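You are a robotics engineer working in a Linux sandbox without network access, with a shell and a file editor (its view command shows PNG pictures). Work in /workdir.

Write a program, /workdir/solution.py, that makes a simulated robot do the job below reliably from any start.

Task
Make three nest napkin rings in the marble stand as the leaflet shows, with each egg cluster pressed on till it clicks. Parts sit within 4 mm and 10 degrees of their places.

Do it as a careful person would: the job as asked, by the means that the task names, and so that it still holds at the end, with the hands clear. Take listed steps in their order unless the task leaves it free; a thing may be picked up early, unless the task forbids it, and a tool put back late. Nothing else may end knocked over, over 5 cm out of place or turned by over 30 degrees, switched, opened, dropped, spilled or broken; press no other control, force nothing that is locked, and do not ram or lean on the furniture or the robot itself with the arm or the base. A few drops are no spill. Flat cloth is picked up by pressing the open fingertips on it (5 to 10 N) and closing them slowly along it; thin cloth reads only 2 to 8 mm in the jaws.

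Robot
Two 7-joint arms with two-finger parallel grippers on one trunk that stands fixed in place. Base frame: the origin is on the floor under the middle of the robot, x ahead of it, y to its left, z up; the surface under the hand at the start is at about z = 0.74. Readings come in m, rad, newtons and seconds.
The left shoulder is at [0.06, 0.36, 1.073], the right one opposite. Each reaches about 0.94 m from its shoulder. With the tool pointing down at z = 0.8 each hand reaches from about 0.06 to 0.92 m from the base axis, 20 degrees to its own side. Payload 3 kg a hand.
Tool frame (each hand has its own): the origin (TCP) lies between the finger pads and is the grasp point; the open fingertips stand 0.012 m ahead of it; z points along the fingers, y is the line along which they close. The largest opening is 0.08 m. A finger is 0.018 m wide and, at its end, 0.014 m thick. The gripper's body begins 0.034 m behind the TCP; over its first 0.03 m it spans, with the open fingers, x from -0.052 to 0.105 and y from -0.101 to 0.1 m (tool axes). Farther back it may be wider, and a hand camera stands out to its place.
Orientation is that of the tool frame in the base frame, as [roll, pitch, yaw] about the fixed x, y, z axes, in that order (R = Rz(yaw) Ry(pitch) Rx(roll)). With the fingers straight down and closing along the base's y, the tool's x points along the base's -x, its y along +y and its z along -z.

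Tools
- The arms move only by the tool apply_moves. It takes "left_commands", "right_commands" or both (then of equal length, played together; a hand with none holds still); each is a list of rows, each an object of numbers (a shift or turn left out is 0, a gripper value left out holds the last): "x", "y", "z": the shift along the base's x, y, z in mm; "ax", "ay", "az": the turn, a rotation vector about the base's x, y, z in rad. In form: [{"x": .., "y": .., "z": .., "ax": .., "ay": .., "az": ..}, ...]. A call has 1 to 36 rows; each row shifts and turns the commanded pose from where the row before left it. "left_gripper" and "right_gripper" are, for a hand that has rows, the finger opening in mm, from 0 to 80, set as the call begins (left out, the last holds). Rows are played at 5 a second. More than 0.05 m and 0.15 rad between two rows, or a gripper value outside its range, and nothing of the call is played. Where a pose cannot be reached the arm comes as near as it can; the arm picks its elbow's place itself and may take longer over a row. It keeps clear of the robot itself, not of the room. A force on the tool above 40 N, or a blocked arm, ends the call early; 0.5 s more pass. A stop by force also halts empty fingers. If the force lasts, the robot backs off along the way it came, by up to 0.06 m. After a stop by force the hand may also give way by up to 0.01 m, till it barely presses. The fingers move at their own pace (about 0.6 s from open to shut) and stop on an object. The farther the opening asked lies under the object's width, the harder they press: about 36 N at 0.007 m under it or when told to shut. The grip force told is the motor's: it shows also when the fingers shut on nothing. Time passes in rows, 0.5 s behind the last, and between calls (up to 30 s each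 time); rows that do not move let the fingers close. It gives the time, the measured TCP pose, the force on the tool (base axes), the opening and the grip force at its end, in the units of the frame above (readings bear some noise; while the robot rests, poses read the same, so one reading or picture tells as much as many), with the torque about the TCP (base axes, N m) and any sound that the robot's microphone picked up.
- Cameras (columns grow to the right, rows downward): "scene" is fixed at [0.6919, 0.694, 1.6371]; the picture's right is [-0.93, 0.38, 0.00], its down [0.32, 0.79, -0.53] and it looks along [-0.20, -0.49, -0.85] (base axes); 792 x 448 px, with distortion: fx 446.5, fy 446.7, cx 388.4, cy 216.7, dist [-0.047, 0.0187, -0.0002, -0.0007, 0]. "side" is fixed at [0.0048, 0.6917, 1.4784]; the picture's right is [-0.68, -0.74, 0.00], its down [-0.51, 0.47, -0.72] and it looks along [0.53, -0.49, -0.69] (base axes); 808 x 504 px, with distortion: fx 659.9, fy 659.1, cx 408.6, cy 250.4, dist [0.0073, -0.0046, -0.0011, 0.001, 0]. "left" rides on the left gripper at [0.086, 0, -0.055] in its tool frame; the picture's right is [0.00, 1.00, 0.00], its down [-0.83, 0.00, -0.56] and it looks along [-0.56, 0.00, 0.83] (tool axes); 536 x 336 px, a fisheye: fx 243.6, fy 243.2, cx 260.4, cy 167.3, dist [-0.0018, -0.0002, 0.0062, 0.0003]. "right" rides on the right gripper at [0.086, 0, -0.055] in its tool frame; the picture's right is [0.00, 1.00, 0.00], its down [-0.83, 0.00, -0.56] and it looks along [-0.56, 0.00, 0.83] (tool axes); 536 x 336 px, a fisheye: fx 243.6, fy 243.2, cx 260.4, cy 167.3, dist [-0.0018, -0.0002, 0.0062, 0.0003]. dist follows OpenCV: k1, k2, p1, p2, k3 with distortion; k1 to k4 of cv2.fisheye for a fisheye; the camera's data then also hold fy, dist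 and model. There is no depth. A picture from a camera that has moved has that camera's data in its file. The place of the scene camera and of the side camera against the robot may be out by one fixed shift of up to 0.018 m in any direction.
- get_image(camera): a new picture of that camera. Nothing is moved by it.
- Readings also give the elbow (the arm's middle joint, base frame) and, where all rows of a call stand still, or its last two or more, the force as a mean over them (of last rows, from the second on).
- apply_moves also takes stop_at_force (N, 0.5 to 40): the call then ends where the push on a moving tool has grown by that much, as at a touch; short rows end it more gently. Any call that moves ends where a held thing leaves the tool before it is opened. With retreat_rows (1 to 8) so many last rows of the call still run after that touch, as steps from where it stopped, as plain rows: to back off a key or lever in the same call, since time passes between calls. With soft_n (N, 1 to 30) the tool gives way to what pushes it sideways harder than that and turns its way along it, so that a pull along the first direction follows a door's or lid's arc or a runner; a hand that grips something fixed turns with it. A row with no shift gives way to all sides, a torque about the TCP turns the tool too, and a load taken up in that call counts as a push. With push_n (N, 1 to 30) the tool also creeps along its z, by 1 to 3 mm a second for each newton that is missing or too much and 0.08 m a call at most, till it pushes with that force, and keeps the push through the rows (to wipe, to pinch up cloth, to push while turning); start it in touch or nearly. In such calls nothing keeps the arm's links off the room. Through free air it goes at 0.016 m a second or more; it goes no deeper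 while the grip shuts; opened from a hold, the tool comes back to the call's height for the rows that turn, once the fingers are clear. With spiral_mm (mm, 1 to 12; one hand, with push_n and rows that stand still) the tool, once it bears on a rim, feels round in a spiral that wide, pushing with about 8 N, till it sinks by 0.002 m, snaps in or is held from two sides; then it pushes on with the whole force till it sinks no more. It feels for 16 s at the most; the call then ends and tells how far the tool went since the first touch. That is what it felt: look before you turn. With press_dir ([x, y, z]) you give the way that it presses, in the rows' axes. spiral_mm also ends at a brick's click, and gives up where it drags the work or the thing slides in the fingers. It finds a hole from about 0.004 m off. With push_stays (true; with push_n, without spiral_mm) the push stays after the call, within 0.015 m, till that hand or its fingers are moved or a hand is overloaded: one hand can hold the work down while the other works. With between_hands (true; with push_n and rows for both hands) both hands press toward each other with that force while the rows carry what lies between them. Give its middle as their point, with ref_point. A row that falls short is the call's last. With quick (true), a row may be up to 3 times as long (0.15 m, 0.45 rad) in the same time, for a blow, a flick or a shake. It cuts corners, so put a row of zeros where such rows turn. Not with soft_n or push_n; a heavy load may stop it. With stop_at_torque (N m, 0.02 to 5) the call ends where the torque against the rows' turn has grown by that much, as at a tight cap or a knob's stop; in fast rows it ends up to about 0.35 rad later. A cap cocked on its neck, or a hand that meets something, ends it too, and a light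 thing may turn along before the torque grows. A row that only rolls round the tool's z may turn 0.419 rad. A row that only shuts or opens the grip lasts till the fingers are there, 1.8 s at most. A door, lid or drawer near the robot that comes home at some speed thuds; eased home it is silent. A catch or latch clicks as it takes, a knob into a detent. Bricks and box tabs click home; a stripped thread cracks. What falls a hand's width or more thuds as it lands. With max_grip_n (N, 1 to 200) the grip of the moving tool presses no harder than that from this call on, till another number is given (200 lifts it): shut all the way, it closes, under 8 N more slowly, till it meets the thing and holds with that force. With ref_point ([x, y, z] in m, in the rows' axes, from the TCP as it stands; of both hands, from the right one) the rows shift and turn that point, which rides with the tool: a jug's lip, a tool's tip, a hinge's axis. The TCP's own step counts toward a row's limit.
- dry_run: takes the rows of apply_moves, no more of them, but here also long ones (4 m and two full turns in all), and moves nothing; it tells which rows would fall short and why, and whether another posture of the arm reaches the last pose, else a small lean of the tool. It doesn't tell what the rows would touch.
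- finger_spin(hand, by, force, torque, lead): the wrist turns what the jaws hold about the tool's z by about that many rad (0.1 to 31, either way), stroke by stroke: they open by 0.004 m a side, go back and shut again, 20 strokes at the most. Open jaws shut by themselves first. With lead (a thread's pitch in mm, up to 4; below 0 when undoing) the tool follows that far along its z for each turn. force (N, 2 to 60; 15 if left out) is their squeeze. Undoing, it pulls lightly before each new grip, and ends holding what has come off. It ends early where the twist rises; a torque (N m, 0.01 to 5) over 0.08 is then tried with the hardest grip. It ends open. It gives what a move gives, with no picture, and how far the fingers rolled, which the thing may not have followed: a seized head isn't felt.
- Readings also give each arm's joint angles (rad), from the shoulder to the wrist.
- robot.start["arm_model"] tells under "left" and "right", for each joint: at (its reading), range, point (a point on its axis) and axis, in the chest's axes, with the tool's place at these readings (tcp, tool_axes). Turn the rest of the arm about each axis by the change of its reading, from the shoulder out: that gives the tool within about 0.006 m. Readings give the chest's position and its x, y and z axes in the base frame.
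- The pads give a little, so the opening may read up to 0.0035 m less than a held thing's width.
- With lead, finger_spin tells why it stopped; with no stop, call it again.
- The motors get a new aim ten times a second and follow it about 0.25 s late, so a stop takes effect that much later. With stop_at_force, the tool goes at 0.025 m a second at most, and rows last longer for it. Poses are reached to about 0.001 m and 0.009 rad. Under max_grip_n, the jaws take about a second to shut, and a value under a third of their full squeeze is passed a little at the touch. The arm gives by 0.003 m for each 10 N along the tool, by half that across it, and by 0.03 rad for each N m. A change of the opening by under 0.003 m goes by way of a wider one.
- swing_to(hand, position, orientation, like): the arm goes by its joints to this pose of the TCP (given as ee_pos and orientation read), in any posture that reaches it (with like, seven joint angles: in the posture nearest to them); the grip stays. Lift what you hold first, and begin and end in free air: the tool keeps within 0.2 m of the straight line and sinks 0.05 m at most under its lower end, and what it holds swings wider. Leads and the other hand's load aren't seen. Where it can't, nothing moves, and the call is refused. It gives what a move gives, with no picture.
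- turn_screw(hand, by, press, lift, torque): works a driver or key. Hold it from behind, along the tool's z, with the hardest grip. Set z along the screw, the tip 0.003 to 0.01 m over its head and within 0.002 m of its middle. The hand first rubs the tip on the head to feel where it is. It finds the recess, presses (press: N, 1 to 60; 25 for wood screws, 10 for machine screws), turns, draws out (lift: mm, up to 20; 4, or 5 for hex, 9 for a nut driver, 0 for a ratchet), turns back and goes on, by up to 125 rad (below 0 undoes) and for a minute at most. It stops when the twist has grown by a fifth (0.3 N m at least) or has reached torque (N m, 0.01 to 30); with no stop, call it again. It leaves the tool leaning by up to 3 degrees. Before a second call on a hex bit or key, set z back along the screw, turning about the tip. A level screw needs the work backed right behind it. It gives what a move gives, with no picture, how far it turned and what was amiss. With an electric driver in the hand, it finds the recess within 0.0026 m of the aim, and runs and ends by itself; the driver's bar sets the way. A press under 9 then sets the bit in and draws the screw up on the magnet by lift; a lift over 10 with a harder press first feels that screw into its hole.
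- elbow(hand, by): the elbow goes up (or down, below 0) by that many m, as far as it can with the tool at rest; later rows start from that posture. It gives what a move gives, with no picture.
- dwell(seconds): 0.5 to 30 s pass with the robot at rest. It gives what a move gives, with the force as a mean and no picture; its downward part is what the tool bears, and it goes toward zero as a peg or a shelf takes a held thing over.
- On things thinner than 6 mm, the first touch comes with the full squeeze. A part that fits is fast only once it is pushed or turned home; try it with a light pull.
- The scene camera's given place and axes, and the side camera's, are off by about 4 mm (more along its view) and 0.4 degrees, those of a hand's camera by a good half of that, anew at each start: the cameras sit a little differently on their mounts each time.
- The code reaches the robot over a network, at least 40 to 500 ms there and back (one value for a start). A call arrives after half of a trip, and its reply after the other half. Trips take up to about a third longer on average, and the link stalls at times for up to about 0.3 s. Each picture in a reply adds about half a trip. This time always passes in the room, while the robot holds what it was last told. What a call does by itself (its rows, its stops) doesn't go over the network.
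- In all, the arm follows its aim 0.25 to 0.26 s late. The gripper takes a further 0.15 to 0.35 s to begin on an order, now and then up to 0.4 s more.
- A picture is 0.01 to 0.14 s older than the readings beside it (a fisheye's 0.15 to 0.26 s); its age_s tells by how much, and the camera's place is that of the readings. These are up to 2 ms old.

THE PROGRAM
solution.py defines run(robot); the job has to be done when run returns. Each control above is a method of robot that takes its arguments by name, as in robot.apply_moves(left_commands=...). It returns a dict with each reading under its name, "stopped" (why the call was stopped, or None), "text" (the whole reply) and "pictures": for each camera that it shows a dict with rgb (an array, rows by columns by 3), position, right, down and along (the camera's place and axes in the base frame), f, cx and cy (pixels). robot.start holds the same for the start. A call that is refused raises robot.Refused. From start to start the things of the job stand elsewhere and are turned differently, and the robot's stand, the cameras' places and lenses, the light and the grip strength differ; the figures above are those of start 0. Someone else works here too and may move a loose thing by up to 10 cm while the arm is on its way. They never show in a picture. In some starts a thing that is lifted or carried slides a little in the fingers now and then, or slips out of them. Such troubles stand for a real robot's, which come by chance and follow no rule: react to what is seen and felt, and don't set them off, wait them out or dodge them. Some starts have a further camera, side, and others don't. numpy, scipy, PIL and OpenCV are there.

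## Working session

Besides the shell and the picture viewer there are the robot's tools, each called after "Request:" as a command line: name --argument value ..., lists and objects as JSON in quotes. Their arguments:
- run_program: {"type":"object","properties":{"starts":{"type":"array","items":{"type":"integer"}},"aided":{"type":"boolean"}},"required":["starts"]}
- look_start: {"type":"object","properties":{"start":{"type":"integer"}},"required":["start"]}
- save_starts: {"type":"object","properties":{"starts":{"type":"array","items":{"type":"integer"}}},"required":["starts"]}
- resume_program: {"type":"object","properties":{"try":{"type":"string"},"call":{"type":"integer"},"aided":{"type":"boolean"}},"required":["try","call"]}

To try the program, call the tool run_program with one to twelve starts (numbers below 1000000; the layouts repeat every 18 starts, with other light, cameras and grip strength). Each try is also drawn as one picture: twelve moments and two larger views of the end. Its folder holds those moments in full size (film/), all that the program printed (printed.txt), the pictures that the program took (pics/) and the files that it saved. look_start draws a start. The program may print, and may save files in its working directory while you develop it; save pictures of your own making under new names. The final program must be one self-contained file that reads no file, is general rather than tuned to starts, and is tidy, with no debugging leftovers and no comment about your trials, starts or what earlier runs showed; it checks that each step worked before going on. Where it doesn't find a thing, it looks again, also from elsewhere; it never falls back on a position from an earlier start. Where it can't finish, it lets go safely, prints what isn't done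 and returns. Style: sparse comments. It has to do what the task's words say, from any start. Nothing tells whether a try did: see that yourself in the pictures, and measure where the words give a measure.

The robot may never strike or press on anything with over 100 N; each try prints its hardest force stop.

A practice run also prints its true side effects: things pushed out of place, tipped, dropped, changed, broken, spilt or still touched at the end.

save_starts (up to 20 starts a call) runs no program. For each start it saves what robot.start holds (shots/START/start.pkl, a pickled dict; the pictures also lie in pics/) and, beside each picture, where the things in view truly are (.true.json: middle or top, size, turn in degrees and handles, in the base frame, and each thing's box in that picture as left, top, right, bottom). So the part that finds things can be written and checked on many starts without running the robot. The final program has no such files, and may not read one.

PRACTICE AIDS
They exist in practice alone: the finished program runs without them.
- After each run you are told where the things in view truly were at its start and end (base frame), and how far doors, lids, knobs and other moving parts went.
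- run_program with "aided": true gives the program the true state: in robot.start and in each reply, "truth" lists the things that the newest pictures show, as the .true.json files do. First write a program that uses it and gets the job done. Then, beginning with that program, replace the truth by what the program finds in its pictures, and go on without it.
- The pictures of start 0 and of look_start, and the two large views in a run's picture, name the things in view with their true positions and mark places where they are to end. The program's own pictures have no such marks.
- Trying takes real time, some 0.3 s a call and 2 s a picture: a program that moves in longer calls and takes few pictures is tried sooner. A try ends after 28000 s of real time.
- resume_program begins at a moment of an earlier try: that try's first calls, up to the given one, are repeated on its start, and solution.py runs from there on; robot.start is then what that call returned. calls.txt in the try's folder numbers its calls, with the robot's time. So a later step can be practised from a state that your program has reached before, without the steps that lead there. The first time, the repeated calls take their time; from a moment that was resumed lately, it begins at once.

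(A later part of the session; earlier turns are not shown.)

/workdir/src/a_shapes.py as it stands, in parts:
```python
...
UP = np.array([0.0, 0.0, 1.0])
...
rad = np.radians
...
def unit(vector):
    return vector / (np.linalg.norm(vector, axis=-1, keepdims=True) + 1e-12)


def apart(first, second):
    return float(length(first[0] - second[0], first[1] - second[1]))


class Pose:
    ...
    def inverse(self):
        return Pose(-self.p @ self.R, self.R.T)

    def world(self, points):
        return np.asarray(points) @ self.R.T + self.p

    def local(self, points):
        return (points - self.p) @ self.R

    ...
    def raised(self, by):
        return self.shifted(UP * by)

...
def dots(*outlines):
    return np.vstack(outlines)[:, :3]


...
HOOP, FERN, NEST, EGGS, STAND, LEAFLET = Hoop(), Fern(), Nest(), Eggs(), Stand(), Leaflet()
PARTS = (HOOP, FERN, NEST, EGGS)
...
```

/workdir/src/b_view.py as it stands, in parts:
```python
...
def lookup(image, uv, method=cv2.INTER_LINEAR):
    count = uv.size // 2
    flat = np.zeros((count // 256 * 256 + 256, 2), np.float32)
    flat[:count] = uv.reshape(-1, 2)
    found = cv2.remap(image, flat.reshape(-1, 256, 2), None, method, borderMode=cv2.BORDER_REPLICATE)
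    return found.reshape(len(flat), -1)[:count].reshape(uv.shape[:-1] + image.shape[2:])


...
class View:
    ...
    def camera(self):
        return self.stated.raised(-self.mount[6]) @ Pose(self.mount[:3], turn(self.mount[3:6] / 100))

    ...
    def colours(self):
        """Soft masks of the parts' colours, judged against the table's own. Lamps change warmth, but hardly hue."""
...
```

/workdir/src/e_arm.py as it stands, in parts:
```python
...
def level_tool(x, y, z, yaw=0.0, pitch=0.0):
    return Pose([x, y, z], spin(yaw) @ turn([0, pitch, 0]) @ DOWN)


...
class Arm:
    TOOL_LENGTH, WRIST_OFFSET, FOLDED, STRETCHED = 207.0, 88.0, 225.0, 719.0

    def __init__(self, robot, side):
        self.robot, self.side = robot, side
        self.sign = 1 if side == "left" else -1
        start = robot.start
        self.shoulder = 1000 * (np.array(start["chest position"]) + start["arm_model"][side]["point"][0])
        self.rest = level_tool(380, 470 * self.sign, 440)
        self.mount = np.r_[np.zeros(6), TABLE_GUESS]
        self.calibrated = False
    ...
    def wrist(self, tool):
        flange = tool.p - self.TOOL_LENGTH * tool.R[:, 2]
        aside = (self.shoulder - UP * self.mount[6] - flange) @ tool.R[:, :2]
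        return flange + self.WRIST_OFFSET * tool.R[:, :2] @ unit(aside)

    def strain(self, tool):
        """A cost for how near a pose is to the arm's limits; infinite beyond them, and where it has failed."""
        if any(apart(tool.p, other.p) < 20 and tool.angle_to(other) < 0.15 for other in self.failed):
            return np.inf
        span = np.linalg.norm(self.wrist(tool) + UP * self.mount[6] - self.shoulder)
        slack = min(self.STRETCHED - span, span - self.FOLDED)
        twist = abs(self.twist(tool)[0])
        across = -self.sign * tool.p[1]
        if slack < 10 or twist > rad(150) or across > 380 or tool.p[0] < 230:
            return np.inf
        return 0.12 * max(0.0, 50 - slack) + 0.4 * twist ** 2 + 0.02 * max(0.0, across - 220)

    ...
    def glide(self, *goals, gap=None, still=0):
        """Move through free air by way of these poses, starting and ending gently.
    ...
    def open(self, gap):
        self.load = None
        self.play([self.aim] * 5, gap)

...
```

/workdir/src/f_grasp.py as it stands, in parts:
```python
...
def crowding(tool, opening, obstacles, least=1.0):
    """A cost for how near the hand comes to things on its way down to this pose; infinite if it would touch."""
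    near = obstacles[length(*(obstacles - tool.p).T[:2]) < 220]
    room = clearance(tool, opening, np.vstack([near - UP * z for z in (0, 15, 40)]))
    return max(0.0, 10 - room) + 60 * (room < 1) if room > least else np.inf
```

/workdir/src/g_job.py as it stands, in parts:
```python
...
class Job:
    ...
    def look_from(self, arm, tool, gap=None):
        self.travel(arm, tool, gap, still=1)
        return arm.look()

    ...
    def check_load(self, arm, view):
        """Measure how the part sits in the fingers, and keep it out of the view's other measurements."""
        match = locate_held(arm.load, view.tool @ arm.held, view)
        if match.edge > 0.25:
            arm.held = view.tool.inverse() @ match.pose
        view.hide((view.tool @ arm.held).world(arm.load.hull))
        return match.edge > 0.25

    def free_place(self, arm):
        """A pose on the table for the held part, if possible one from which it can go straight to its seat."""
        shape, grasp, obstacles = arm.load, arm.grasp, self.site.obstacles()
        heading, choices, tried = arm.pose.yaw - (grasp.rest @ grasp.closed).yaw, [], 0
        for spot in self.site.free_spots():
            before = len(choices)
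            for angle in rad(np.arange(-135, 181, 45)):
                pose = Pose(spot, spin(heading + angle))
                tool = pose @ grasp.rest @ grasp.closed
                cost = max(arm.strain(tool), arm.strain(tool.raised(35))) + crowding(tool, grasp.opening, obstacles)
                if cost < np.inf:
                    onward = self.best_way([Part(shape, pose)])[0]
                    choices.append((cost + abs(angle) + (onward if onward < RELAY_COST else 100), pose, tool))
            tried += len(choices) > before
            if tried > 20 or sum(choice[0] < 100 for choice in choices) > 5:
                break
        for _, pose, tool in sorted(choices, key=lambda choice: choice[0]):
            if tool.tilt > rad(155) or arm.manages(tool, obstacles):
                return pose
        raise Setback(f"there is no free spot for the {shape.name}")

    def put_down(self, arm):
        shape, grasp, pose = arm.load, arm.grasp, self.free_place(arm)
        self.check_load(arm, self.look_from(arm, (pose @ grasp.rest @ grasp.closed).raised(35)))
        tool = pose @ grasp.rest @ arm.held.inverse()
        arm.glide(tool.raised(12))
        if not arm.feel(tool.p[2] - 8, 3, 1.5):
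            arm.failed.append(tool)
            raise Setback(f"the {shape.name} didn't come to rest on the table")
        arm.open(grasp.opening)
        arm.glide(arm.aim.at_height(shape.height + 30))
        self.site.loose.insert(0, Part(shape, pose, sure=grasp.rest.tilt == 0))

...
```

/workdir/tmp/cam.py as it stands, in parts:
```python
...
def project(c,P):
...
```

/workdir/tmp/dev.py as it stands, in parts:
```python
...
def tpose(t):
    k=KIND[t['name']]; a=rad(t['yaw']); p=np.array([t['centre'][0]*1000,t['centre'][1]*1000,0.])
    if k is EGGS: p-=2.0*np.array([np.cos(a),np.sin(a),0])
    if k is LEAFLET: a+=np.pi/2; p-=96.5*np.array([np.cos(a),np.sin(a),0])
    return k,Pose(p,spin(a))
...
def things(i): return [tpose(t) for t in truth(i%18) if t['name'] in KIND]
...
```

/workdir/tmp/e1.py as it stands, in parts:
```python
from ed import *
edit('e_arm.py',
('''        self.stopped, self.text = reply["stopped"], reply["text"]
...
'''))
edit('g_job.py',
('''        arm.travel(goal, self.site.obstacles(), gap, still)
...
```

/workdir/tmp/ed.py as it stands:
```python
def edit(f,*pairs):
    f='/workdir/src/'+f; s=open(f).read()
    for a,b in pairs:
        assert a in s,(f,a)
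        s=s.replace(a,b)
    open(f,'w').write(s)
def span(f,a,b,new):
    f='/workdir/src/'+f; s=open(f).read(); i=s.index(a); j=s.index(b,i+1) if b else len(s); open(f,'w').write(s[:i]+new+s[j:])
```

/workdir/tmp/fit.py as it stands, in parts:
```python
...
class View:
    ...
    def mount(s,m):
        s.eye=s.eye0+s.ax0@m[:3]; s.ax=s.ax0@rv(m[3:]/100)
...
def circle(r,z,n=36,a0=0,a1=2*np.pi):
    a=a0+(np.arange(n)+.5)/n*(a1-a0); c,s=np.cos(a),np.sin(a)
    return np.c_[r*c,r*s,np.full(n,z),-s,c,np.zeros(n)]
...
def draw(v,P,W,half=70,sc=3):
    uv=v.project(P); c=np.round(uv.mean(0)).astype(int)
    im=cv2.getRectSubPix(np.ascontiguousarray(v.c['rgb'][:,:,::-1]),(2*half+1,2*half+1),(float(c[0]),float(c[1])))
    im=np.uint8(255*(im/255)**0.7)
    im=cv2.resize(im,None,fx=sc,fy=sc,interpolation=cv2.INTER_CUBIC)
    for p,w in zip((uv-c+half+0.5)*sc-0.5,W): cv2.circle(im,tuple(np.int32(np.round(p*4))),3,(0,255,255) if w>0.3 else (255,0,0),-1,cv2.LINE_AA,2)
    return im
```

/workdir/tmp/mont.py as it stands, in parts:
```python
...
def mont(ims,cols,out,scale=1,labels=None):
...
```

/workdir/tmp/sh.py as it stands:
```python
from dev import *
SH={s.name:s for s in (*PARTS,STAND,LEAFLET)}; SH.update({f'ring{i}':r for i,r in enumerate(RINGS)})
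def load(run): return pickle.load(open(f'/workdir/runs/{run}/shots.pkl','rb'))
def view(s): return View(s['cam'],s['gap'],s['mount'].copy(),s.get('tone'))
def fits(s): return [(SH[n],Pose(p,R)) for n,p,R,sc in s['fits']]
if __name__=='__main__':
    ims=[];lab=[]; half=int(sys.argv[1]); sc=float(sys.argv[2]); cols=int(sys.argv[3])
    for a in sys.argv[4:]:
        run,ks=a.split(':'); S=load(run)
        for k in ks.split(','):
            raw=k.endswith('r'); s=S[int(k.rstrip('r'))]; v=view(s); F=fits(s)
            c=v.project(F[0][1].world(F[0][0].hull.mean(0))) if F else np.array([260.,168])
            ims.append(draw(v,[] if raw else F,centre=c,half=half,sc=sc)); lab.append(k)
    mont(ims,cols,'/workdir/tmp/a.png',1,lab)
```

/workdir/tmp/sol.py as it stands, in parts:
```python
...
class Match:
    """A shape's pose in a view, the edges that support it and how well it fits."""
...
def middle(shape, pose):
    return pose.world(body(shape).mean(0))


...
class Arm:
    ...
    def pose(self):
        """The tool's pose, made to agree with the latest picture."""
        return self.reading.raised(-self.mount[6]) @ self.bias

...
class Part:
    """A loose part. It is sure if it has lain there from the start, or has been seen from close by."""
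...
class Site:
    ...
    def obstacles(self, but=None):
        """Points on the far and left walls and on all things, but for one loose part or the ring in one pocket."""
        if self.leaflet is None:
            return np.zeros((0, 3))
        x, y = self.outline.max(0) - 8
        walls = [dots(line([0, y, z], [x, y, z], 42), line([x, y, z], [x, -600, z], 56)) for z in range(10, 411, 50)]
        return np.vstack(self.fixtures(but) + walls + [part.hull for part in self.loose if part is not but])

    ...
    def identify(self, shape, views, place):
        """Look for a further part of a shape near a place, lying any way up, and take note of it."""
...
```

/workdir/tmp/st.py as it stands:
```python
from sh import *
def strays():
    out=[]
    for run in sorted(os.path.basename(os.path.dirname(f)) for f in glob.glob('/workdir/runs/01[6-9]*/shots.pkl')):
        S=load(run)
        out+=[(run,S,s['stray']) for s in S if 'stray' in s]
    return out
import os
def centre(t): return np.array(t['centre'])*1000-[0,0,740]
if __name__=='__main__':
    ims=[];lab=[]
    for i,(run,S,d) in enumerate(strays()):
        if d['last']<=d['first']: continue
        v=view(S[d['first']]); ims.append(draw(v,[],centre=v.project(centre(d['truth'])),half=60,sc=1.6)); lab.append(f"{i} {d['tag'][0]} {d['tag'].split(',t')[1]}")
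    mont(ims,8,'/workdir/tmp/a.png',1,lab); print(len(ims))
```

```bash
cd /workdir/tmp; cat > e18.py <<'E'
from ed import *
edit('e_arm.py',
('''    TOOL_LENGTH, WRIST_OFFSET, FOLDED, STRETCHED = 207.0, 88.0, 225.0, 719.0
''','''    UPPER_ARM, FOREARM, CROOK, WRIST_OFFSET, TOOL_LENGTH = 326.5, 392.5, rad(12), 88.0, 207.0
    FOLDED, STRETCHED = 225.0, UPPER_ARM + FOREARM
'''),
('''        flange = tool.p - self.TOOL_LENGTH * tool.R[:, 2]
        aside = (self.shoulder - UP * self.mount[6] - flange) @ tool.R[:, :2]
        return flange + self.WRIST_OFFSET * tool.R[:, :2] @ unit(aside)
''','''        flange = tool.p - self.TOOL_LENGTH * tool.R[:, 2]
        aside = (self.shoulder - UP * self.mount[6] - flange) @ tool.R[:, :2]
        return flange + self.WRIST_OFFSET * tool.R[:, :2] @ unit(aside)

    def overbend(self, tool, reach):
        """How far the wrist has to bend backwards, given where it is from the shoulder."""
        span, fingers = np.linalg.norm(reach), tool.R[:, 2]
        corner = np.arccos((self.FOREARM ** 2 + span ** 2 - self.UPPER_ARM ** 2) / (2 * self.FOREARM * span))
        slope = np.arcsin(-reach[2] / span) + corner + self.CROOK
        return max(0.0, slope - np.arctan2(-fingers[2], fingers[:2] @ unit(reach[:2])))
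'''),
('''        span = np.linalg.norm(self.wrist(tool) + UP * self.mount[6] - self.shoulder)
''','''        reach = self.wrist(tool) + UP * self.mount[6] - self.shoulder
        span = np.linalg.norm(reach)
'''),
('''        if slack < 10 or twist > rad(150) or across > 380 or tool.p[0] < 230:
''','''        if slack < 10 or twist > rad(150) or across > 380 or tool.p[0] < 230 or self.overbend(tool, reach) > 0.3:
'''))
edit('g_job.py',
('''        self.check_load(arm, self.look_from(arm, (pose @ grasp.rest @ grasp.closed).raised(35)))
        tool = pose @ grasp.rest @ arm.held.inverse()
        arm.glide(tool.raised(12))
''','''        tool = pose @ grasp.rest @ grasp.closed
        self.check_load(arm, self.look_from(arm, tool.raised(35)))
        corrected = pose @ grasp.rest @ arm.held.inverse()
        if arm.strain(corrected) + crowding(corrected, grasp.opening, self.site.obstacles()) < np.inf:
            tool = corrected
        arm.glide(tool.raised(20))
'''))
E
python e18.py; cd ..
cat > tmp/t50.py <<'E'
from sh import *
import os,re
class R: pass
r=R(); r.start=pickle.load(open('/workdir/shots/1/start.pkl','rb')); j=Job(r)
A={a.side:a for a in j.arms}
def ob(a,t):
    reach=a.wrist(t)+UP*a.mount[6]-a.shoulder
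    return a.overbend(t,reach)
for p in (0,12,22,34,-22,-34): print(p, ob(A['left'],level_tool(448,101,16,rad(-56.5),rad(p))))
for x in (300,330,380,450,520,600): print(x,[round(ob(A['left'],level_tool(x,360,z,0,rad(p))),2) for z in (15,70,140) for p in (0,-12,-22,12,22)])
for st in [(420,130),(385,165),(385,95),(420,430),(385,465)]:
    print(st, [A['left'].strain(level_tool(*st,220,y,p)) for y,p in ((0,0),(.3,.3),(-.3,.3))])
E
cd tmp; python t50.py
```

```text
0 0.0
12 0.0
22 0.0
34 0.0
-22 0.3479292627557904
-34 0.6622168357466869
300 [np.float64(0.24), np.float64(0.69), np.float64(1.09), 0.0, 0.0, 0.0, np.float64(0.37), np.float64(0.83), 0.0, 0.0, 0.0, 0.0, np.float64(0.06), 0.0, 0.0]
330 [np.float64(0.17), np.float64(0.59), np.float64(0.96), 0.0, 0.0, 0.0, np.float64(0.31), np.float64(0.71), 0.0, 0.0, 0.0, 0.0, np.float64(0.16), 0.0, 0.0]
380 [np.float64(0.06), np.float64(0.44), np.float64(0.78), 0.0, 0.0, 0.0, np.float64(0.22), np.float64(0.57), 0.0, 0.0, 0.0, 0.0, np.float64(0.19), 0.0, 0.0]
450 [0.0, np.float64(0.27), np.float64(0.59), 0.0, 0.0, 0.0, np.float64(0.11), np.float64(0.42), 0.0, 0.0, 0.0, 0.0, np.float64(0.15), 0.0, 0.0]
520 [0.0, np.float64(0.13), np.float64(0.42), 0.0, 0.0, 0.0, 0.0, np.float64(0.29), 0.0, 0.0, 0.0, 0.0, np.float64(0.08), 0.0, 0.0]
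600 [0.0, 0.0, np.float64(0.25), 0.0, 0.0, 0.0, 0.0, np.float64(0.14), 0.0, 0.0, 0.0, 0.0, 0.0, 0.0, 0.0]
(420, 130) [np.float64(0.7330290115927758), np.float64(1.0939231138312748), np.float64(0.4441349093542777)]
(385, 165) [np.float64(0.7028770118248433), np.float64(1.0570189450917065), np.float64(0.42073507855798)]
(385, 95) [np.float64(0.8634958314896116), np.float64(1.2521194264666136), np.float64(0.5468722365126107)]
(420, 430) [np.float64(0.14069874171886665), np.float64(0.31903854222286054), np.float64(0.03435894121487264)]
(385, 465) [np.float64(0.6372934931467479), np.float64(0.23878162138046505), np.float64(0.011920172972642697)]
```

```bash
cd /workdir/tmp; cat > e19.py <<'E'
from ed import *
edit('e_arm.py',
('''        if slack < 10 or twist > rad(150) or across > 380 or tool.p[0] < 230 or self.overbend(tool, reach) > 0.3:
            return np.inf
        return 0.12 * max(0.0, 50 - slack) + 0.4 * twist ** 2 + 0.02 * max(0.0, across - 220)
''','''        if slack < 10 or twist > rad(150) or across > 380 or tool.p[0] < 230:
            return np.inf
        overbend = self.overbend(tool, reach)
        cost = 0.12 * max(0.0, 50 - slack) + 0.4 * twist ** 2 + 0.02 * max(0.0, across - 220) + 40 * overbend ** 2
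        return cost if overbend < 0.42 else np.inf
'''))
E
python e19.py
cat > st2.py <<'E'
from sh import *
import os
def strays():
    out=[]
    for run in ('032_start95','032_start96','032_start98'):
        S=load(run); out+=[(run,S,s['stray']) for s in S if 'stray' in s]
    return out
def centre(t): return np.array(t['centre'])*1000-[0,0,740]
if __name__=='__main__':
    ims=[];lab=[]
    for i,(run,S,d) in enumerate(strays()):
        c=centre(d['truth']); print(i,run,d['first'],d['last'],d['tag'],Pose(*d['stand']).local(c),d['built'],round(apart(c,d['place'])))
        if i%2: continue
        for k in range(d['first'],d['first']+5):
            v=view(S[min(k,d['last']-1)]); ims.append(draw(v,[],centre=v.project(c),half=50,sc=2.0)); lab.append(f"{i} {d['tag']}")
    mont(ims,5,'/workdir/tmp/a.png',1,lab); print(len(ims))
E
python st2.py
```

```text
0 032_start95 60 65 e:,t94 [ 4.67 60.1  14.  ] [3, 3, 3] 5
1 032_start95 65 70 e:,t94 [ 4.67 60.1  14.  ] [3, 3, 3] 34
2 032_start95 70 75 e:,t0 [52.72 49.31 13.  ] [3, 3, 3] 24
3 032_start95 75 80 e:,t0 [52.72 49.31 13.  ] [3, 3, 3] 15
4 032_start95 80 85 e:,t93 [52.86 15.31 34.  ] [3, 3, 3] 12
5 032_start95 85 90 e:,t93 [52.86 15.31 34.  ] [3, 3, 3] 31
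6 032_start96 75 80 e:,t93 [50.6  19.55 34.  ] [3, 3, 3] 14
7 032_start96 80 85 e:,t93 [50.6  19.55 34.  ] [3, 3, 3] 26
8 032_start96 85 90 e:,t180 [-17.11 155.43  13.  ] [3, 3, 3] 23
9 032_start96 90 95 e:,t180 [-17.11 155.43  13.  ] [3, 3, 3] 46
10 032_start96 95 100 e:,t93 [ -97.96 -170.66   11.  ] [3, 3, 3] 13
11 032_start96 100 105 e:,t93 [ -97.96 -170.66   11.  ] [3, 3, 3] 12
12 032_start98 59 64 e:,t93 [-46.34 -22.93  34.  ] [3, 3, 3] 1
13 032_start98 64 69 e:,t93 [-46.34 -22.93  34.  ] [3, 3, 3] 54
14 032_start98 69 74 e:,t94 [  14.9  -169.84   14.  ] [3, 3, 3] 10
15 032_start98 74 79 e:,t94 [  14.9  -169.84   14.  ] [3, 3, 3] 29
16 032_start98 79 84 e:,t93 [-58.45  50.05  11.  ] [3, 3, 3] 20
17 032_start98 84 89 e:,t93 [-58.45  50.05  11.  ] [3, 3, 3] 39
45
```

View /workdir/tmp/a.png

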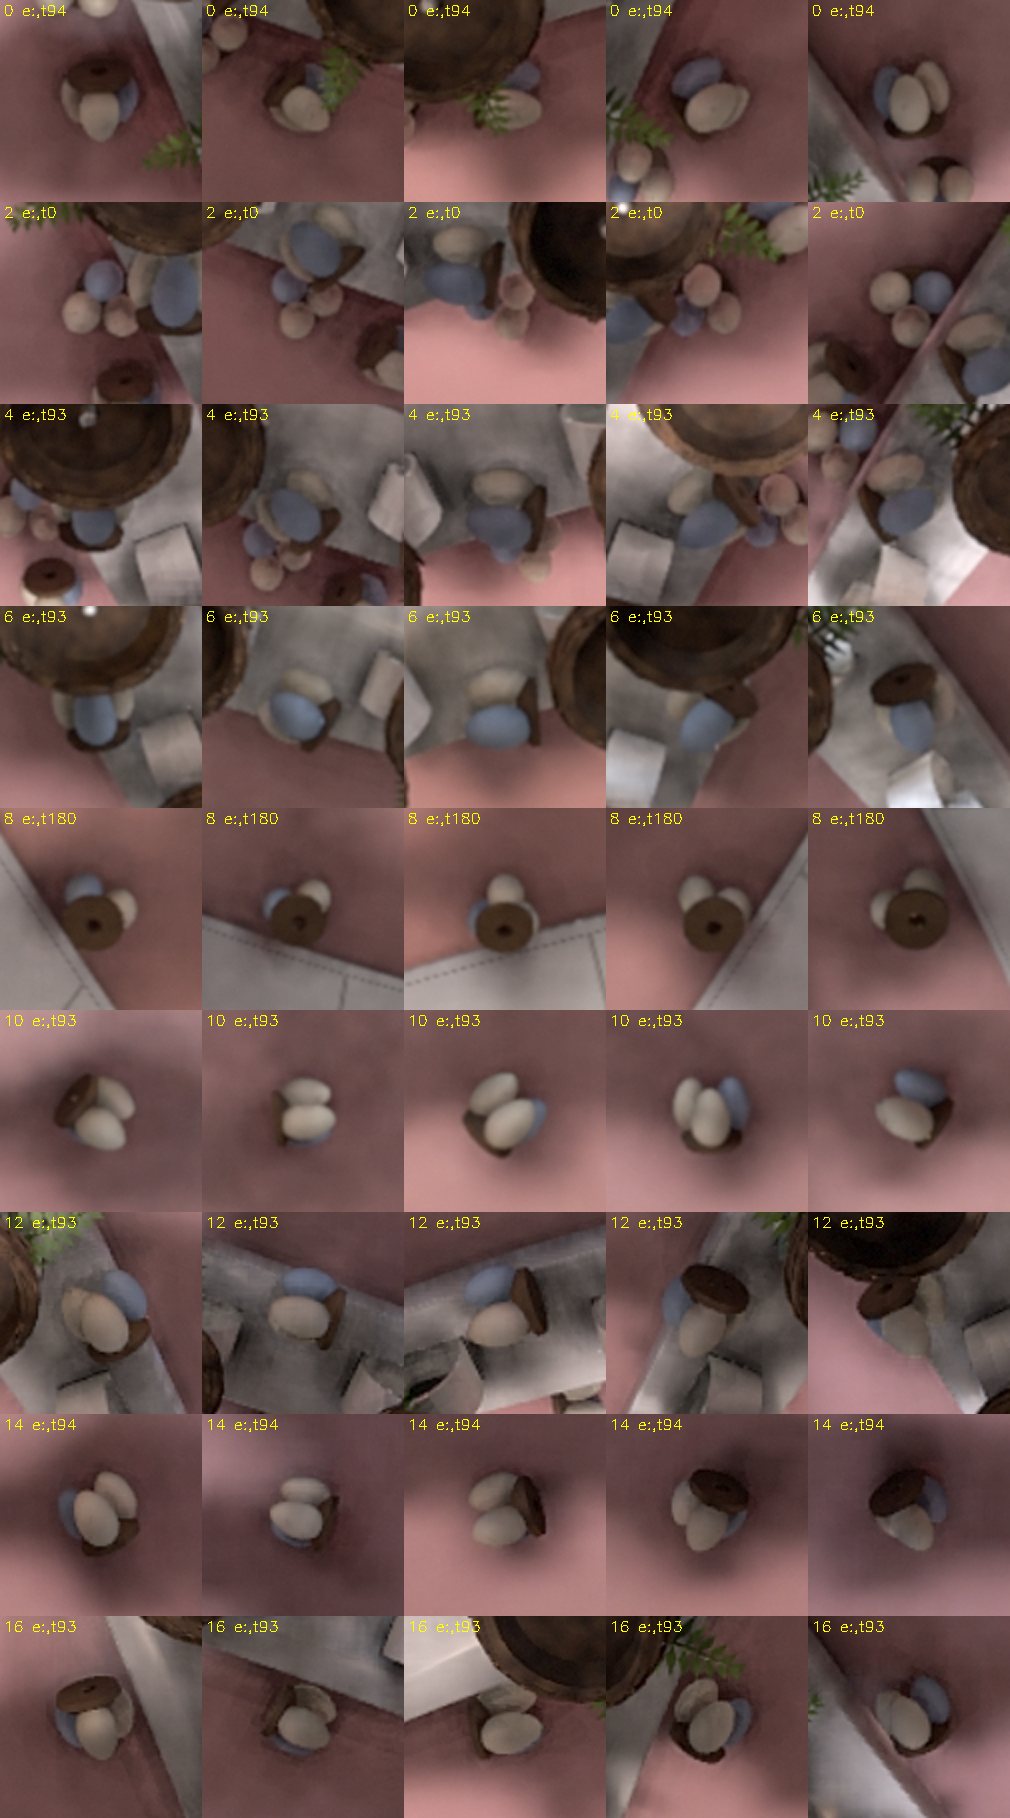

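```bash
cd /workdir/tmp; cat > t51.py <<'E'
from st2 import *
import time
from multiprocessing import Pool
D=strays()
C0={HOOP:[0,0,33],FERN:[0,0,4.3],NEST:[0,0,6.9],EGGS:[0,0,12.7]}
def one(i):
    run,S,d=D[i]; shape=SH[d['shape']]; V=[view(s) for s in S[d['first']:d['last']]]
    c=centre(d['truth']); site=Site(); site.stand=Pose(*d['stand']); site.built=list(d['built']); site.leaflet=Pose(*d['leaflet'])
    allc=[centre(x[2]['truth']) for x in D if x[0]==run]
    t0=time.time(); res=[]; f=sol.find_tumbled
    def g(*a): res.append(f(*a)); return res[-1]
    sol.find_tumbled=g
    site.identify(shape,V,d['place'])
    msg=f"{i} {d['tag']} z{c[2]:.0f} off{apart(c,d['place']):.0f} |"
    for r in res:
        s,p=r[0]; msg+=f" {s:.2f} err {min(np.linalg.norm(p.world(C0[shape])-k) for k in allc):.0f} t{np.degrees(p.tilt):.0f} "+' '.join(f"{m.edge:.2f}/{m.colour:.2f}/{len(m.points)}" for m in [Match(shape,p,v) for v in V])
        wrong=[s for s,p in r if min(np.linalg.norm(p.world(C0[shape])-k) for k in allc)>20]
        msg+=f" worst-false {max(wrong,default=0):.2f} |"
    msg+=f" {'FOUND' if site.loose else 'none'} {time.time()-t0:.0f}s"
    sol.find_tumbled=f
    print(msg,flush=True)
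    return (site.loose[0].pose.p,site.loose[0].pose.R) if site.loose else None
if __name__=='__main__':
    R=Pool(2).map(one,range(len(D)),1); pickle.dump(R,open('eggposes.pkl','wb'))
E
export OMP_NUM_THREADS=1; time python t51.py
```

```text
1 e:,t94 z14 off34 | 0.65 err 2 t1 0.74/0.80/106 0.66/0.96/106 0.62/1.00/107 0.57/0.93/101 0.66/1.00/95 worst-false 0.00 | FOUND 6s
0 e:,t94 z14 off5 | 0.58 err 2 t94 0.60/0.84/89 0.53/0.68/94 0.35/1.00/100 0.67/0.94/96 0.78/0.89/95 worst-false 0.00 | FOUND 6s
2 e:,t0 z13 off24 | 0.52 err 1 t5 0.61/0.66/110 0.47/0.80/105 0.37/0.65/106 0.61/0.61/105 0.66/0.94/101 worst-false 0.00 | FOUND 6s
3 e:,t0 z13 off15 | 0.52 err 1 t2 0.51/0.72/107 0.55/0.88/105 0.37/0.86/101 0.63/0.89/107 0.55/0.72/98 worst-false 0.00 | FOUND 8s
4 e:,t93 z34 off12 | 0.41 err 3 t91 0.34/0.00/96 0.52/1.00/95 0.55/1.00/91 0.37/1.00/94 0.61/0.90/96 worst-false 0.00 | FOUND 6s
5 e:,t93 z34 off31 | 0.52 err 1 t10 0.61/0.68/108 0.48/0.89/107 0.33/0.69/107 0.58/0.65/106 0.65/0.90/103 worst-false 0.00 | FOUND 6s
6 e:,t93 z34 off14 | 0.41 err 2 t93 0.44/0.33/97 0.55/0.99/94 0.56/1.00/101 0.26/1.00/91 0.48/1.00/89 worst-false 0.00 | FOUND 6s
7 e:,t93 z34 off26 | 0.45 err 3 t93 0.52/0.89/97 0.43/1.00/94 0.43/1.00/95 0.29/1.00/88 0.57/1.00/86 worst-false 0.00 | FOUND 7s
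8 e:,t180 z13 off23 | 0.58 err 2 t177 0.67/0.64/78 0.69/0.50/79 0.76/0.62/88 0.78/0.56/79 0.64/0.49/79 worst-false 0.03 | FOUND 6s
9 e:,t180 z13 off46 | 0.47 err 2 t175 0.55/0.51/78 0.58/0.39/80 0.71/0.64/88 0.56/0.67/79 0.55/0.55/76 worst-false 0.04 | FOUND 6s
10 e:,t93 z11 off13 | 0.67 err 2 t90 0.64/1.00/92 0.57/1.00/89 0.79/1.00/96 0.67/1.00/96 0.70/1.00/94 worst-false 0.00 | FOUND 7s
11 e:,t93 z11 off12 | 0.67 err 2 t91 0.60/1.00/96 0.67/1.00/94 0.73/1.00/97 0.71/1.00/96 0.63/1.00/96 worst-false 0.00 | FOUND 7s
12 e:,t93 z34 off1 | 0.54 err 1 t93 0.64/0.91/97 0.56/0.98/94 0.53/1.00/96 0.59/1.00/89 0.35/0.95/88 worst-false 0.00 | FOUND 6s
13 e:,t93 z34 off54 | 0.54 err 1 t102 0.46/0.89/85 0.66/1.00/93 0.61/1.00/87 0.63/0.87/83 0.32/0.94/87 worst-false 0.00 | FOUND 7s
14 e:,t94 z14 off10 | 0.62 err 2 t99 0.71/0.99/95 0.60/1.00/101 0.55/1.00/93 0.67/1.00/87 0.56/0.99/88 worst-false 0.00 | FOUND 6s
15 e:,t94 z14 off29 | 0.56 err 2 t97 0.70/0.96/94 0.50/1.00/102 0.55/1.00/91 0.60/1.00/88 0.47/1.00/89 worst-false 0.00 | FOUND 6s
16 e:,t93 z11 off20 | 0.66 err 2 t92 0.67/0.94/90 0.54/0.81/98 0.66/0.99/94 0.73/0.98/96 0.70/0.97/96 worst-false 0.00 | FOUND 7s
17 e:,t93 z11 off39 | 0.57 err 2 t91 0.41/0.96/88 0.57/0.86/92 0.49/1.00/98 0.69/0.99/94 0.66/0.79/94 worst-false 0.00 | FOUND 6s
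real	0m59.853s
user	1m52.235s
sys	0m2.063s
```

```bash
cd /workdir/tmp; cat > t52.py <<'E'
from st2 import *
import st, time
from multiprocessing import Pool
D=strays(); P=pickle.load(open('eggposes.pkl','rb'))
H=[x for x in st.strays() if x[2]['last']-x[2]['first']>1]
def stats(p,V):
    M=[Match(EGGS,p,v) for v in V]; s=np.array([m.score for m in M]); n=np.array([len(m.points) for m in M])
    w=s*np.minimum(1,n/60)
    return f"mean {s@n/max(n.sum(),200):.2f} med {np.median(w):.2f} top3 {np.sort(w)[-3:].mean():.2f}"
def one(i):
    res=[]; f=sol.find_tumbled
    if i<len(D):
        run,S,d=D[i]; V=[view(s) for s in S[d['first']:d['last']]]
        site=Site(); site.stand=Pose(*d['stand']); site.built=list(d['built']); site.leaflet=Pose(*d['leaflet'])
        site.loose=[Part(EGGS,Pose(*P[k])) for k in range(0,len(D),2) if D[k][0]==run]
        place=d['place'] if i%2==0 else min(site.stand.world([(x,0,0) for x in (-125,-50,50,125)]),key=lambda q:apart(q,d['place']))
        true='TRUE '+stats(Pose(*P[i]),V)
    else:
        run,S,d=H[i-len(D)]; V=[view(s) for s in S[d['first']:d['last']]][:5]; c=centre(d['truth'])
        if d['shape']=='egg cluster': return
        site=Site(); site.stand=Pose(*d['stand']); site.built=list(d['built']); site.leaflet=([p for s,p in things(int(run.split('start')[1])) if s is LEAFLET]+[Pose([1100,0,0])])[0]
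        for t in S[d['first']]['truth']:
            if t['name'] in KIND and KIND[t['name']] in PARTS and np.linalg.norm(centre(t)-c)>8 and t['foot_top_z'][0]<0.745: site.loose.append(Part(*tpose(t)))
        place=c*[1,1,0]; true=d['tag']
    tw=[middle(EGGS,p.pose) for p in site.loose if p.shape is EGGS]
    def g(*a):
        r=f(*a); bad=[(s,p) for s,p in r if all(np.linalg.norm(middle(EGGS,p)-t)>15 for t in tw)]
        if bad: s,p=max(bad,key=lambda x:x[0]); res.append(stats(p,V)+f" at {site.stand.local(middle(EGGS,p)).round()}")
        return []
    sol.find_tumbled=g; site.identify(EGGS,V,place); sol.find_tumbled=f
    print(i,true,'| FALSE',*res,flush=True)
if __name__=='__main__':
    print(len(H)); Pool(2).map(one,range(len(D)+len(H)),1)
E
export OMP_NUM_THREADS=1; time python t52.py; grep -h "exam egg" ../runs/031*/printed.txt | head -80 | tr '\n' ';'
```

```text
14
0 TRUE mean 0.58 med 0.60 top3 0.68 | FALSE
1 TRUE mean 0.64 med 0.63 top3 0.67 | FALSE mean 0.21 med 0.17 top3 0.24 at [84. 18. 37.]
2 TRUE mean 0.45 med 0.41 top3 0.53 | FALSE
3 TRUE mean 0.49 med 0.50 top3 0.55 | FALSE
4 TRUE mean 0.41 med 0.52 top3 0.56 | FALSE
5 TRUE mean 0.52 med 0.54 top3 0.59 | FALSE
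6 TRUE mean 0.41 med 0.48 top3 0.53 | FALSE
8 TRUE mean 0.58 med 0.62 top3 0.64 | FALSE mean 0.12 med 0.13 top3 0.14 at [-15. 173.  17.]
7 TRUE mean 0.45 med 0.43 top3 0.50 | FALSE
9 TRUE mean 0.47 med 0.43 top3 0.54 | FALSE mean 0.21 med 0.17 top3 0.24 at [-11.  26.  39.] mean 0.15 med 0.14 top3 0.19 at [-15.  18.  41.]
10 TRUE mean 0.67 med 0.67 top3 0.72 | FALSE
11 TRUE mean 0.67 med 0.67 top3 0.70 | FALSE mean 0.30 med 0.30 top3 0.36 at [-104.  -20.   37.] mean 0.30 med 0.30 top3 0.36 at [-104.  -20.   37.]
12 TRUE mean 0.54 med 0.56 top3 0.60 | FALSE
14 TRUE mean 0.62 med 0.60 top3 0.66 | FALSE
13 TRUE mean 0.54 med 0.61 top3 0.63 | FALSE mean 0.15 med 0.12 top3 0.17 at [-104.  -28.   36.] mean 0.14 med 0.15 top3 0.18 at [-85. -27.  37.]
15 TRUE mean 0.56 med 0.55 top3 0.61 | FALSE mean 0.29 med 0.23 top3 0.33 at [ 89. -19.  33.] mean 0.29 med 0.18 top3 0.33 at [ 88. -21.  37.]
16 TRUE mean 0.66 med 0.67 top3 0.70 | FALSE
18 h:d48,h36,t90,y38,z11 | FALSE mean 0.11 med 0.11 top3 0.16 at [-212.   22.   15.]
17 TRUE mean 0.57 med 0.57 top3 0.64 | FALSE mean 0.20 med 0.14 top3 0.24 at [-75.   1.  38.] mean 0.25 med 0.28 top3 0.29 at [-78.   1.  34.]
20 h:d63,h27,t75,y55,z19 | FALSE mean 0.23 med 0.28 top3 0.29 at [49. 54. 18.]
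19 h:d73,h78,t90,y18,z34 | FALSE mean 0.25 med 0.24 top3 0.30 at [-113.   35.   44.]
21 h:d36,h36,t57,y48,z28 | FALSE mean 0.27 med 0.27 top3 0.35 at [39. 49. 15.]
22 h:d130,h12,t90,y68,z11 | FALSE mean 0.11 med 0.12 top3 0.15 at [ 3. 63. 18.]
23 h:d46,h35,t90,y-92,z11 | FALSE mean 0.14 med 0.16 top3 0.20 at [-83. -31.  40.]
24 h:d52,h36,t74,y-52,z20 | FALSE mean 0.21 med 0.21 top3 0.24 at [107. -19.  34.]
25 h:d40,h36,t57,y-41,z28 | FALSE mean 0.26 med 0.24 top3 0.31 at [-76. -63.  15.]
27 h:d64,h30,t75,y54,z19 | FALSE mean 0.19 med 0.29 top3 0.30 at [-135.   50.   18.]
26 h:d40,h37,t75,y-51,z19 | FALSE mean 0.15 med 0.13 top3 0.18 at [ 67. -28.  39.]
28 h:d85,h17,t74,y-51,z20 | FALSE mean 0.21 med 0.22 top3 0.26 at [ -1. -20.  35.]
29 h:d40,h35,t35,y39,z34 | FALSE mean 0.25 med 0.24 top3 0.29 at [51. 51. 16.]
30 h:d126,h13,t90,y162,z11 | FALSE mean 0.14 med 0.15 top3 0.19 at [-51. 175.  15.]
31 h:d194,h24,t90,y186,z11 | FALSE mean 0.13 med 0.11 top3 0.18 at [ 28. 187.  12.]
exam egg  0.16 t118 565;exam egg  0.23 t117 565;exam egg  0.19 t91 583;exam egg  0.22 t90 583;exam egg  0.17 t63 607;exam egg  0.15 t55 607;exam egg  0.07 t29 621;exam egg  0.13 t91 621;exam egg  0.15 t62 638;exam egg  0.16 t64 638;exam egg  0.59 t1 652;exam egg  0.59 t1 652;exam egg  0.24 t89 667;exam egg  0.29 t89 667;exam egg  0.15 t61 683;exam egg  0.16 t61 683;exam egg  0.24 t144 699;exam egg  0.24 t144 699;exam egg  0.13 t88 713;exam egg  0.22 t86 713;exam egg  0.57 t93 792;exam egg  0.16 t55 807;exam egg  0.36 t169 807;exam egg  0.15 t61 825;exam egg  0.15 t87 825;exam egg  0.23 t90 839;exam egg  0.28 t90 839;exam egg  0.24 t153 854;exam egg  0.35 t96 854;exam egg  0.12 t57 868;exam egg  0.13 t32 868;exam egg  0.14 t30 886;exam egg  0.15 t30 886;exam egg  0.08 t98 900;exam egg  0.13 t97 900;exam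 egg  0.19 t61 916;exam egg  0.19 t61 916;exam egg  0.11 t91 931;exam egg  0.20 t88 931;exam egg  0.68 t2 1007;exam egg  0.20 t62 1026;exam egg  0.20 t62 1026;exam egg  0.11 t94 1042;exam egg  0.11 t32 1042;exam egg  0.16 t56 1056;exam egg  0.16 t56 1056;exam egg  0.24 t90 1070;exam egg  0.28 t89 1070;exam egg  0.08 t13 1085;exam egg  0.11 t11 1085;exam egg  0.16 t124 1099;exam egg  0.21 t90 1099;exam egg  0.11 t61 1113;exam egg  0.14 t89 1113;exam egg  0.15 t122 1130;exam egg  0.17 t126 1130;exam egg  0.22 t91 1144;exam egg  0.25 t87 1144;exam egg  0.13 t82 1158;exam egg  0.15 t90 1158;exam egg  0.15 t87 1220;exam egg  0.16 t119 1220;exam egg  0.06 t119 1235;exam egg  0.07 t155 1251;exam egg  0.17 t122 1265;exam egg  0.20 t121 1265;exam egg  0.25 t89 1279;exam egg  0.29 t91 1279;exam egg  0.15 t145 1293;exam egg  0.15 t91 1293;exam egg  0.17 t124 1307;exam egg  0.17 t79 1307;exam egg  0.12 t89 1321;exam egg  0.10 t126 1321;exam egg  0.08 t98 1335;exam egg  0.14 t152 1335;exam egg  0.15 t122 1353;exam egg  0.17 t121 1353;exam egg  0.19 t92 1367;exam egg  0.29 t96 1367;
real	2m32.976s
user	4m50.567s
sys	0m4.647s
```

```bash
cd /workdir/tmp; cat > t53.py <<'E'
from st2 import *
D=strays(); P=pickle.load(open('eggposes.pkl','rb'))
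pts=dots(circle(8,0,12)); ims=[]
for i in range(0,len(D),2):
    run,S,d=D[i]; V=[view(s) for s in S[d['first']:d['last']]]; p=Pose(*P[i]); out=[]
    for v in V:
        e=unit(p.local(v.camera.p))[2]; uv=v.project(p.world(pts))
        if e<0: out.append(f"e{e:.2f} brown {lookup(v.colours['brown'],uv).mean():.2f} shell {Match(EGGS,p,v).colour:.2f} tone {(lookup(v.tones,uv)-v.table_tone).mean(0)}")
        if i in (6,8,10,12): ims.append(draw(v,[(EGGS,p)],centre=v.project(middle(EGGS,p)),half=30,sc=4))
    print(i,*out,sep='\n   ')
mont(ims,5,'/workdir/tmp/a.png',1,['']*len(ims))
E
python t53.py
```

```text
0
   e-0.44 brown 0.00 shell 0.84 tone [ 0.21 -0.23 -1.85]
   e-0.19 brown 0.16 shell 0.68 tone [ 0.14 -0.14 -1.78]
   e-0.01 brown 0.72 shell 1.00 tone [-0.15 -0.42 -1.36]
2
4
   e-0.20 brown 0.95 shell 1.00 tone [ 0.01 -0.21 -1.25]
6
   e-0.00 brown 0.25 shell 1.00 tone [-0.1  -0.08 -1.19]
   e-0.35 brown 1.00 shell 1.00 tone [-0.01 -0.24 -1.55]
   e-0.44 brown 0.80 shell 1.00 tone [ 0.05 -0.25 -1.88]
8
   e-0.84 brown 1.00 shell 0.64 tone [-0.03 -0.28 -1.03]
   e-0.91 brown 1.00 shell 0.50 tone [ 0.01 -0.33 -1.32]
   e-0.82 brown 1.00 shell 0.62 tone [-0.03 -0.31 -1.12]
   e-0.87 brown 1.00 shell 0.56 tone [-0.02 -0.31 -1.33]
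   e-0.92 brown 1.00 shell 0.49 tone [ 0.02 -0.33 -1.44]
10
   e-0.26 brown 0.13 shell 1.00 tone [ 0.17 -0.28 -1.61]
12
   e-0.17 brown 0.72 shell 1.00 tone [ 0.04 -0.21 -2.04]
   e-0.44 brown 0.03 shell 1.00 tone [ 0.1  -0.19 -2.17]
   e-0.39 brown 0.69 shell 0.95 tone [ 0.08 -0.3  -1.8 ]
14
   e-0.03 brown 0.34 shell 1.00 tone [-0.   -0.07 -1.35]
   e-0.30 brown 0.22 shell 1.00 tone [ 0.13 -0.17 -1.96]
   e-0.52 brown 0.04 shell 1.00 tone [ 0.11 -0.17 -2.17]
   e-0.48 brown 0.00 shell 0.99 tone [ 0.17 -0.19 -2.23]
16
   e-0.36 brown 0.98 shell 0.94 tone [ 0.05 -0.3  -1.32]
   e-0.07 brown 1.00 shell 0.81 tone [ 0.01 -0.27 -1.24]
```

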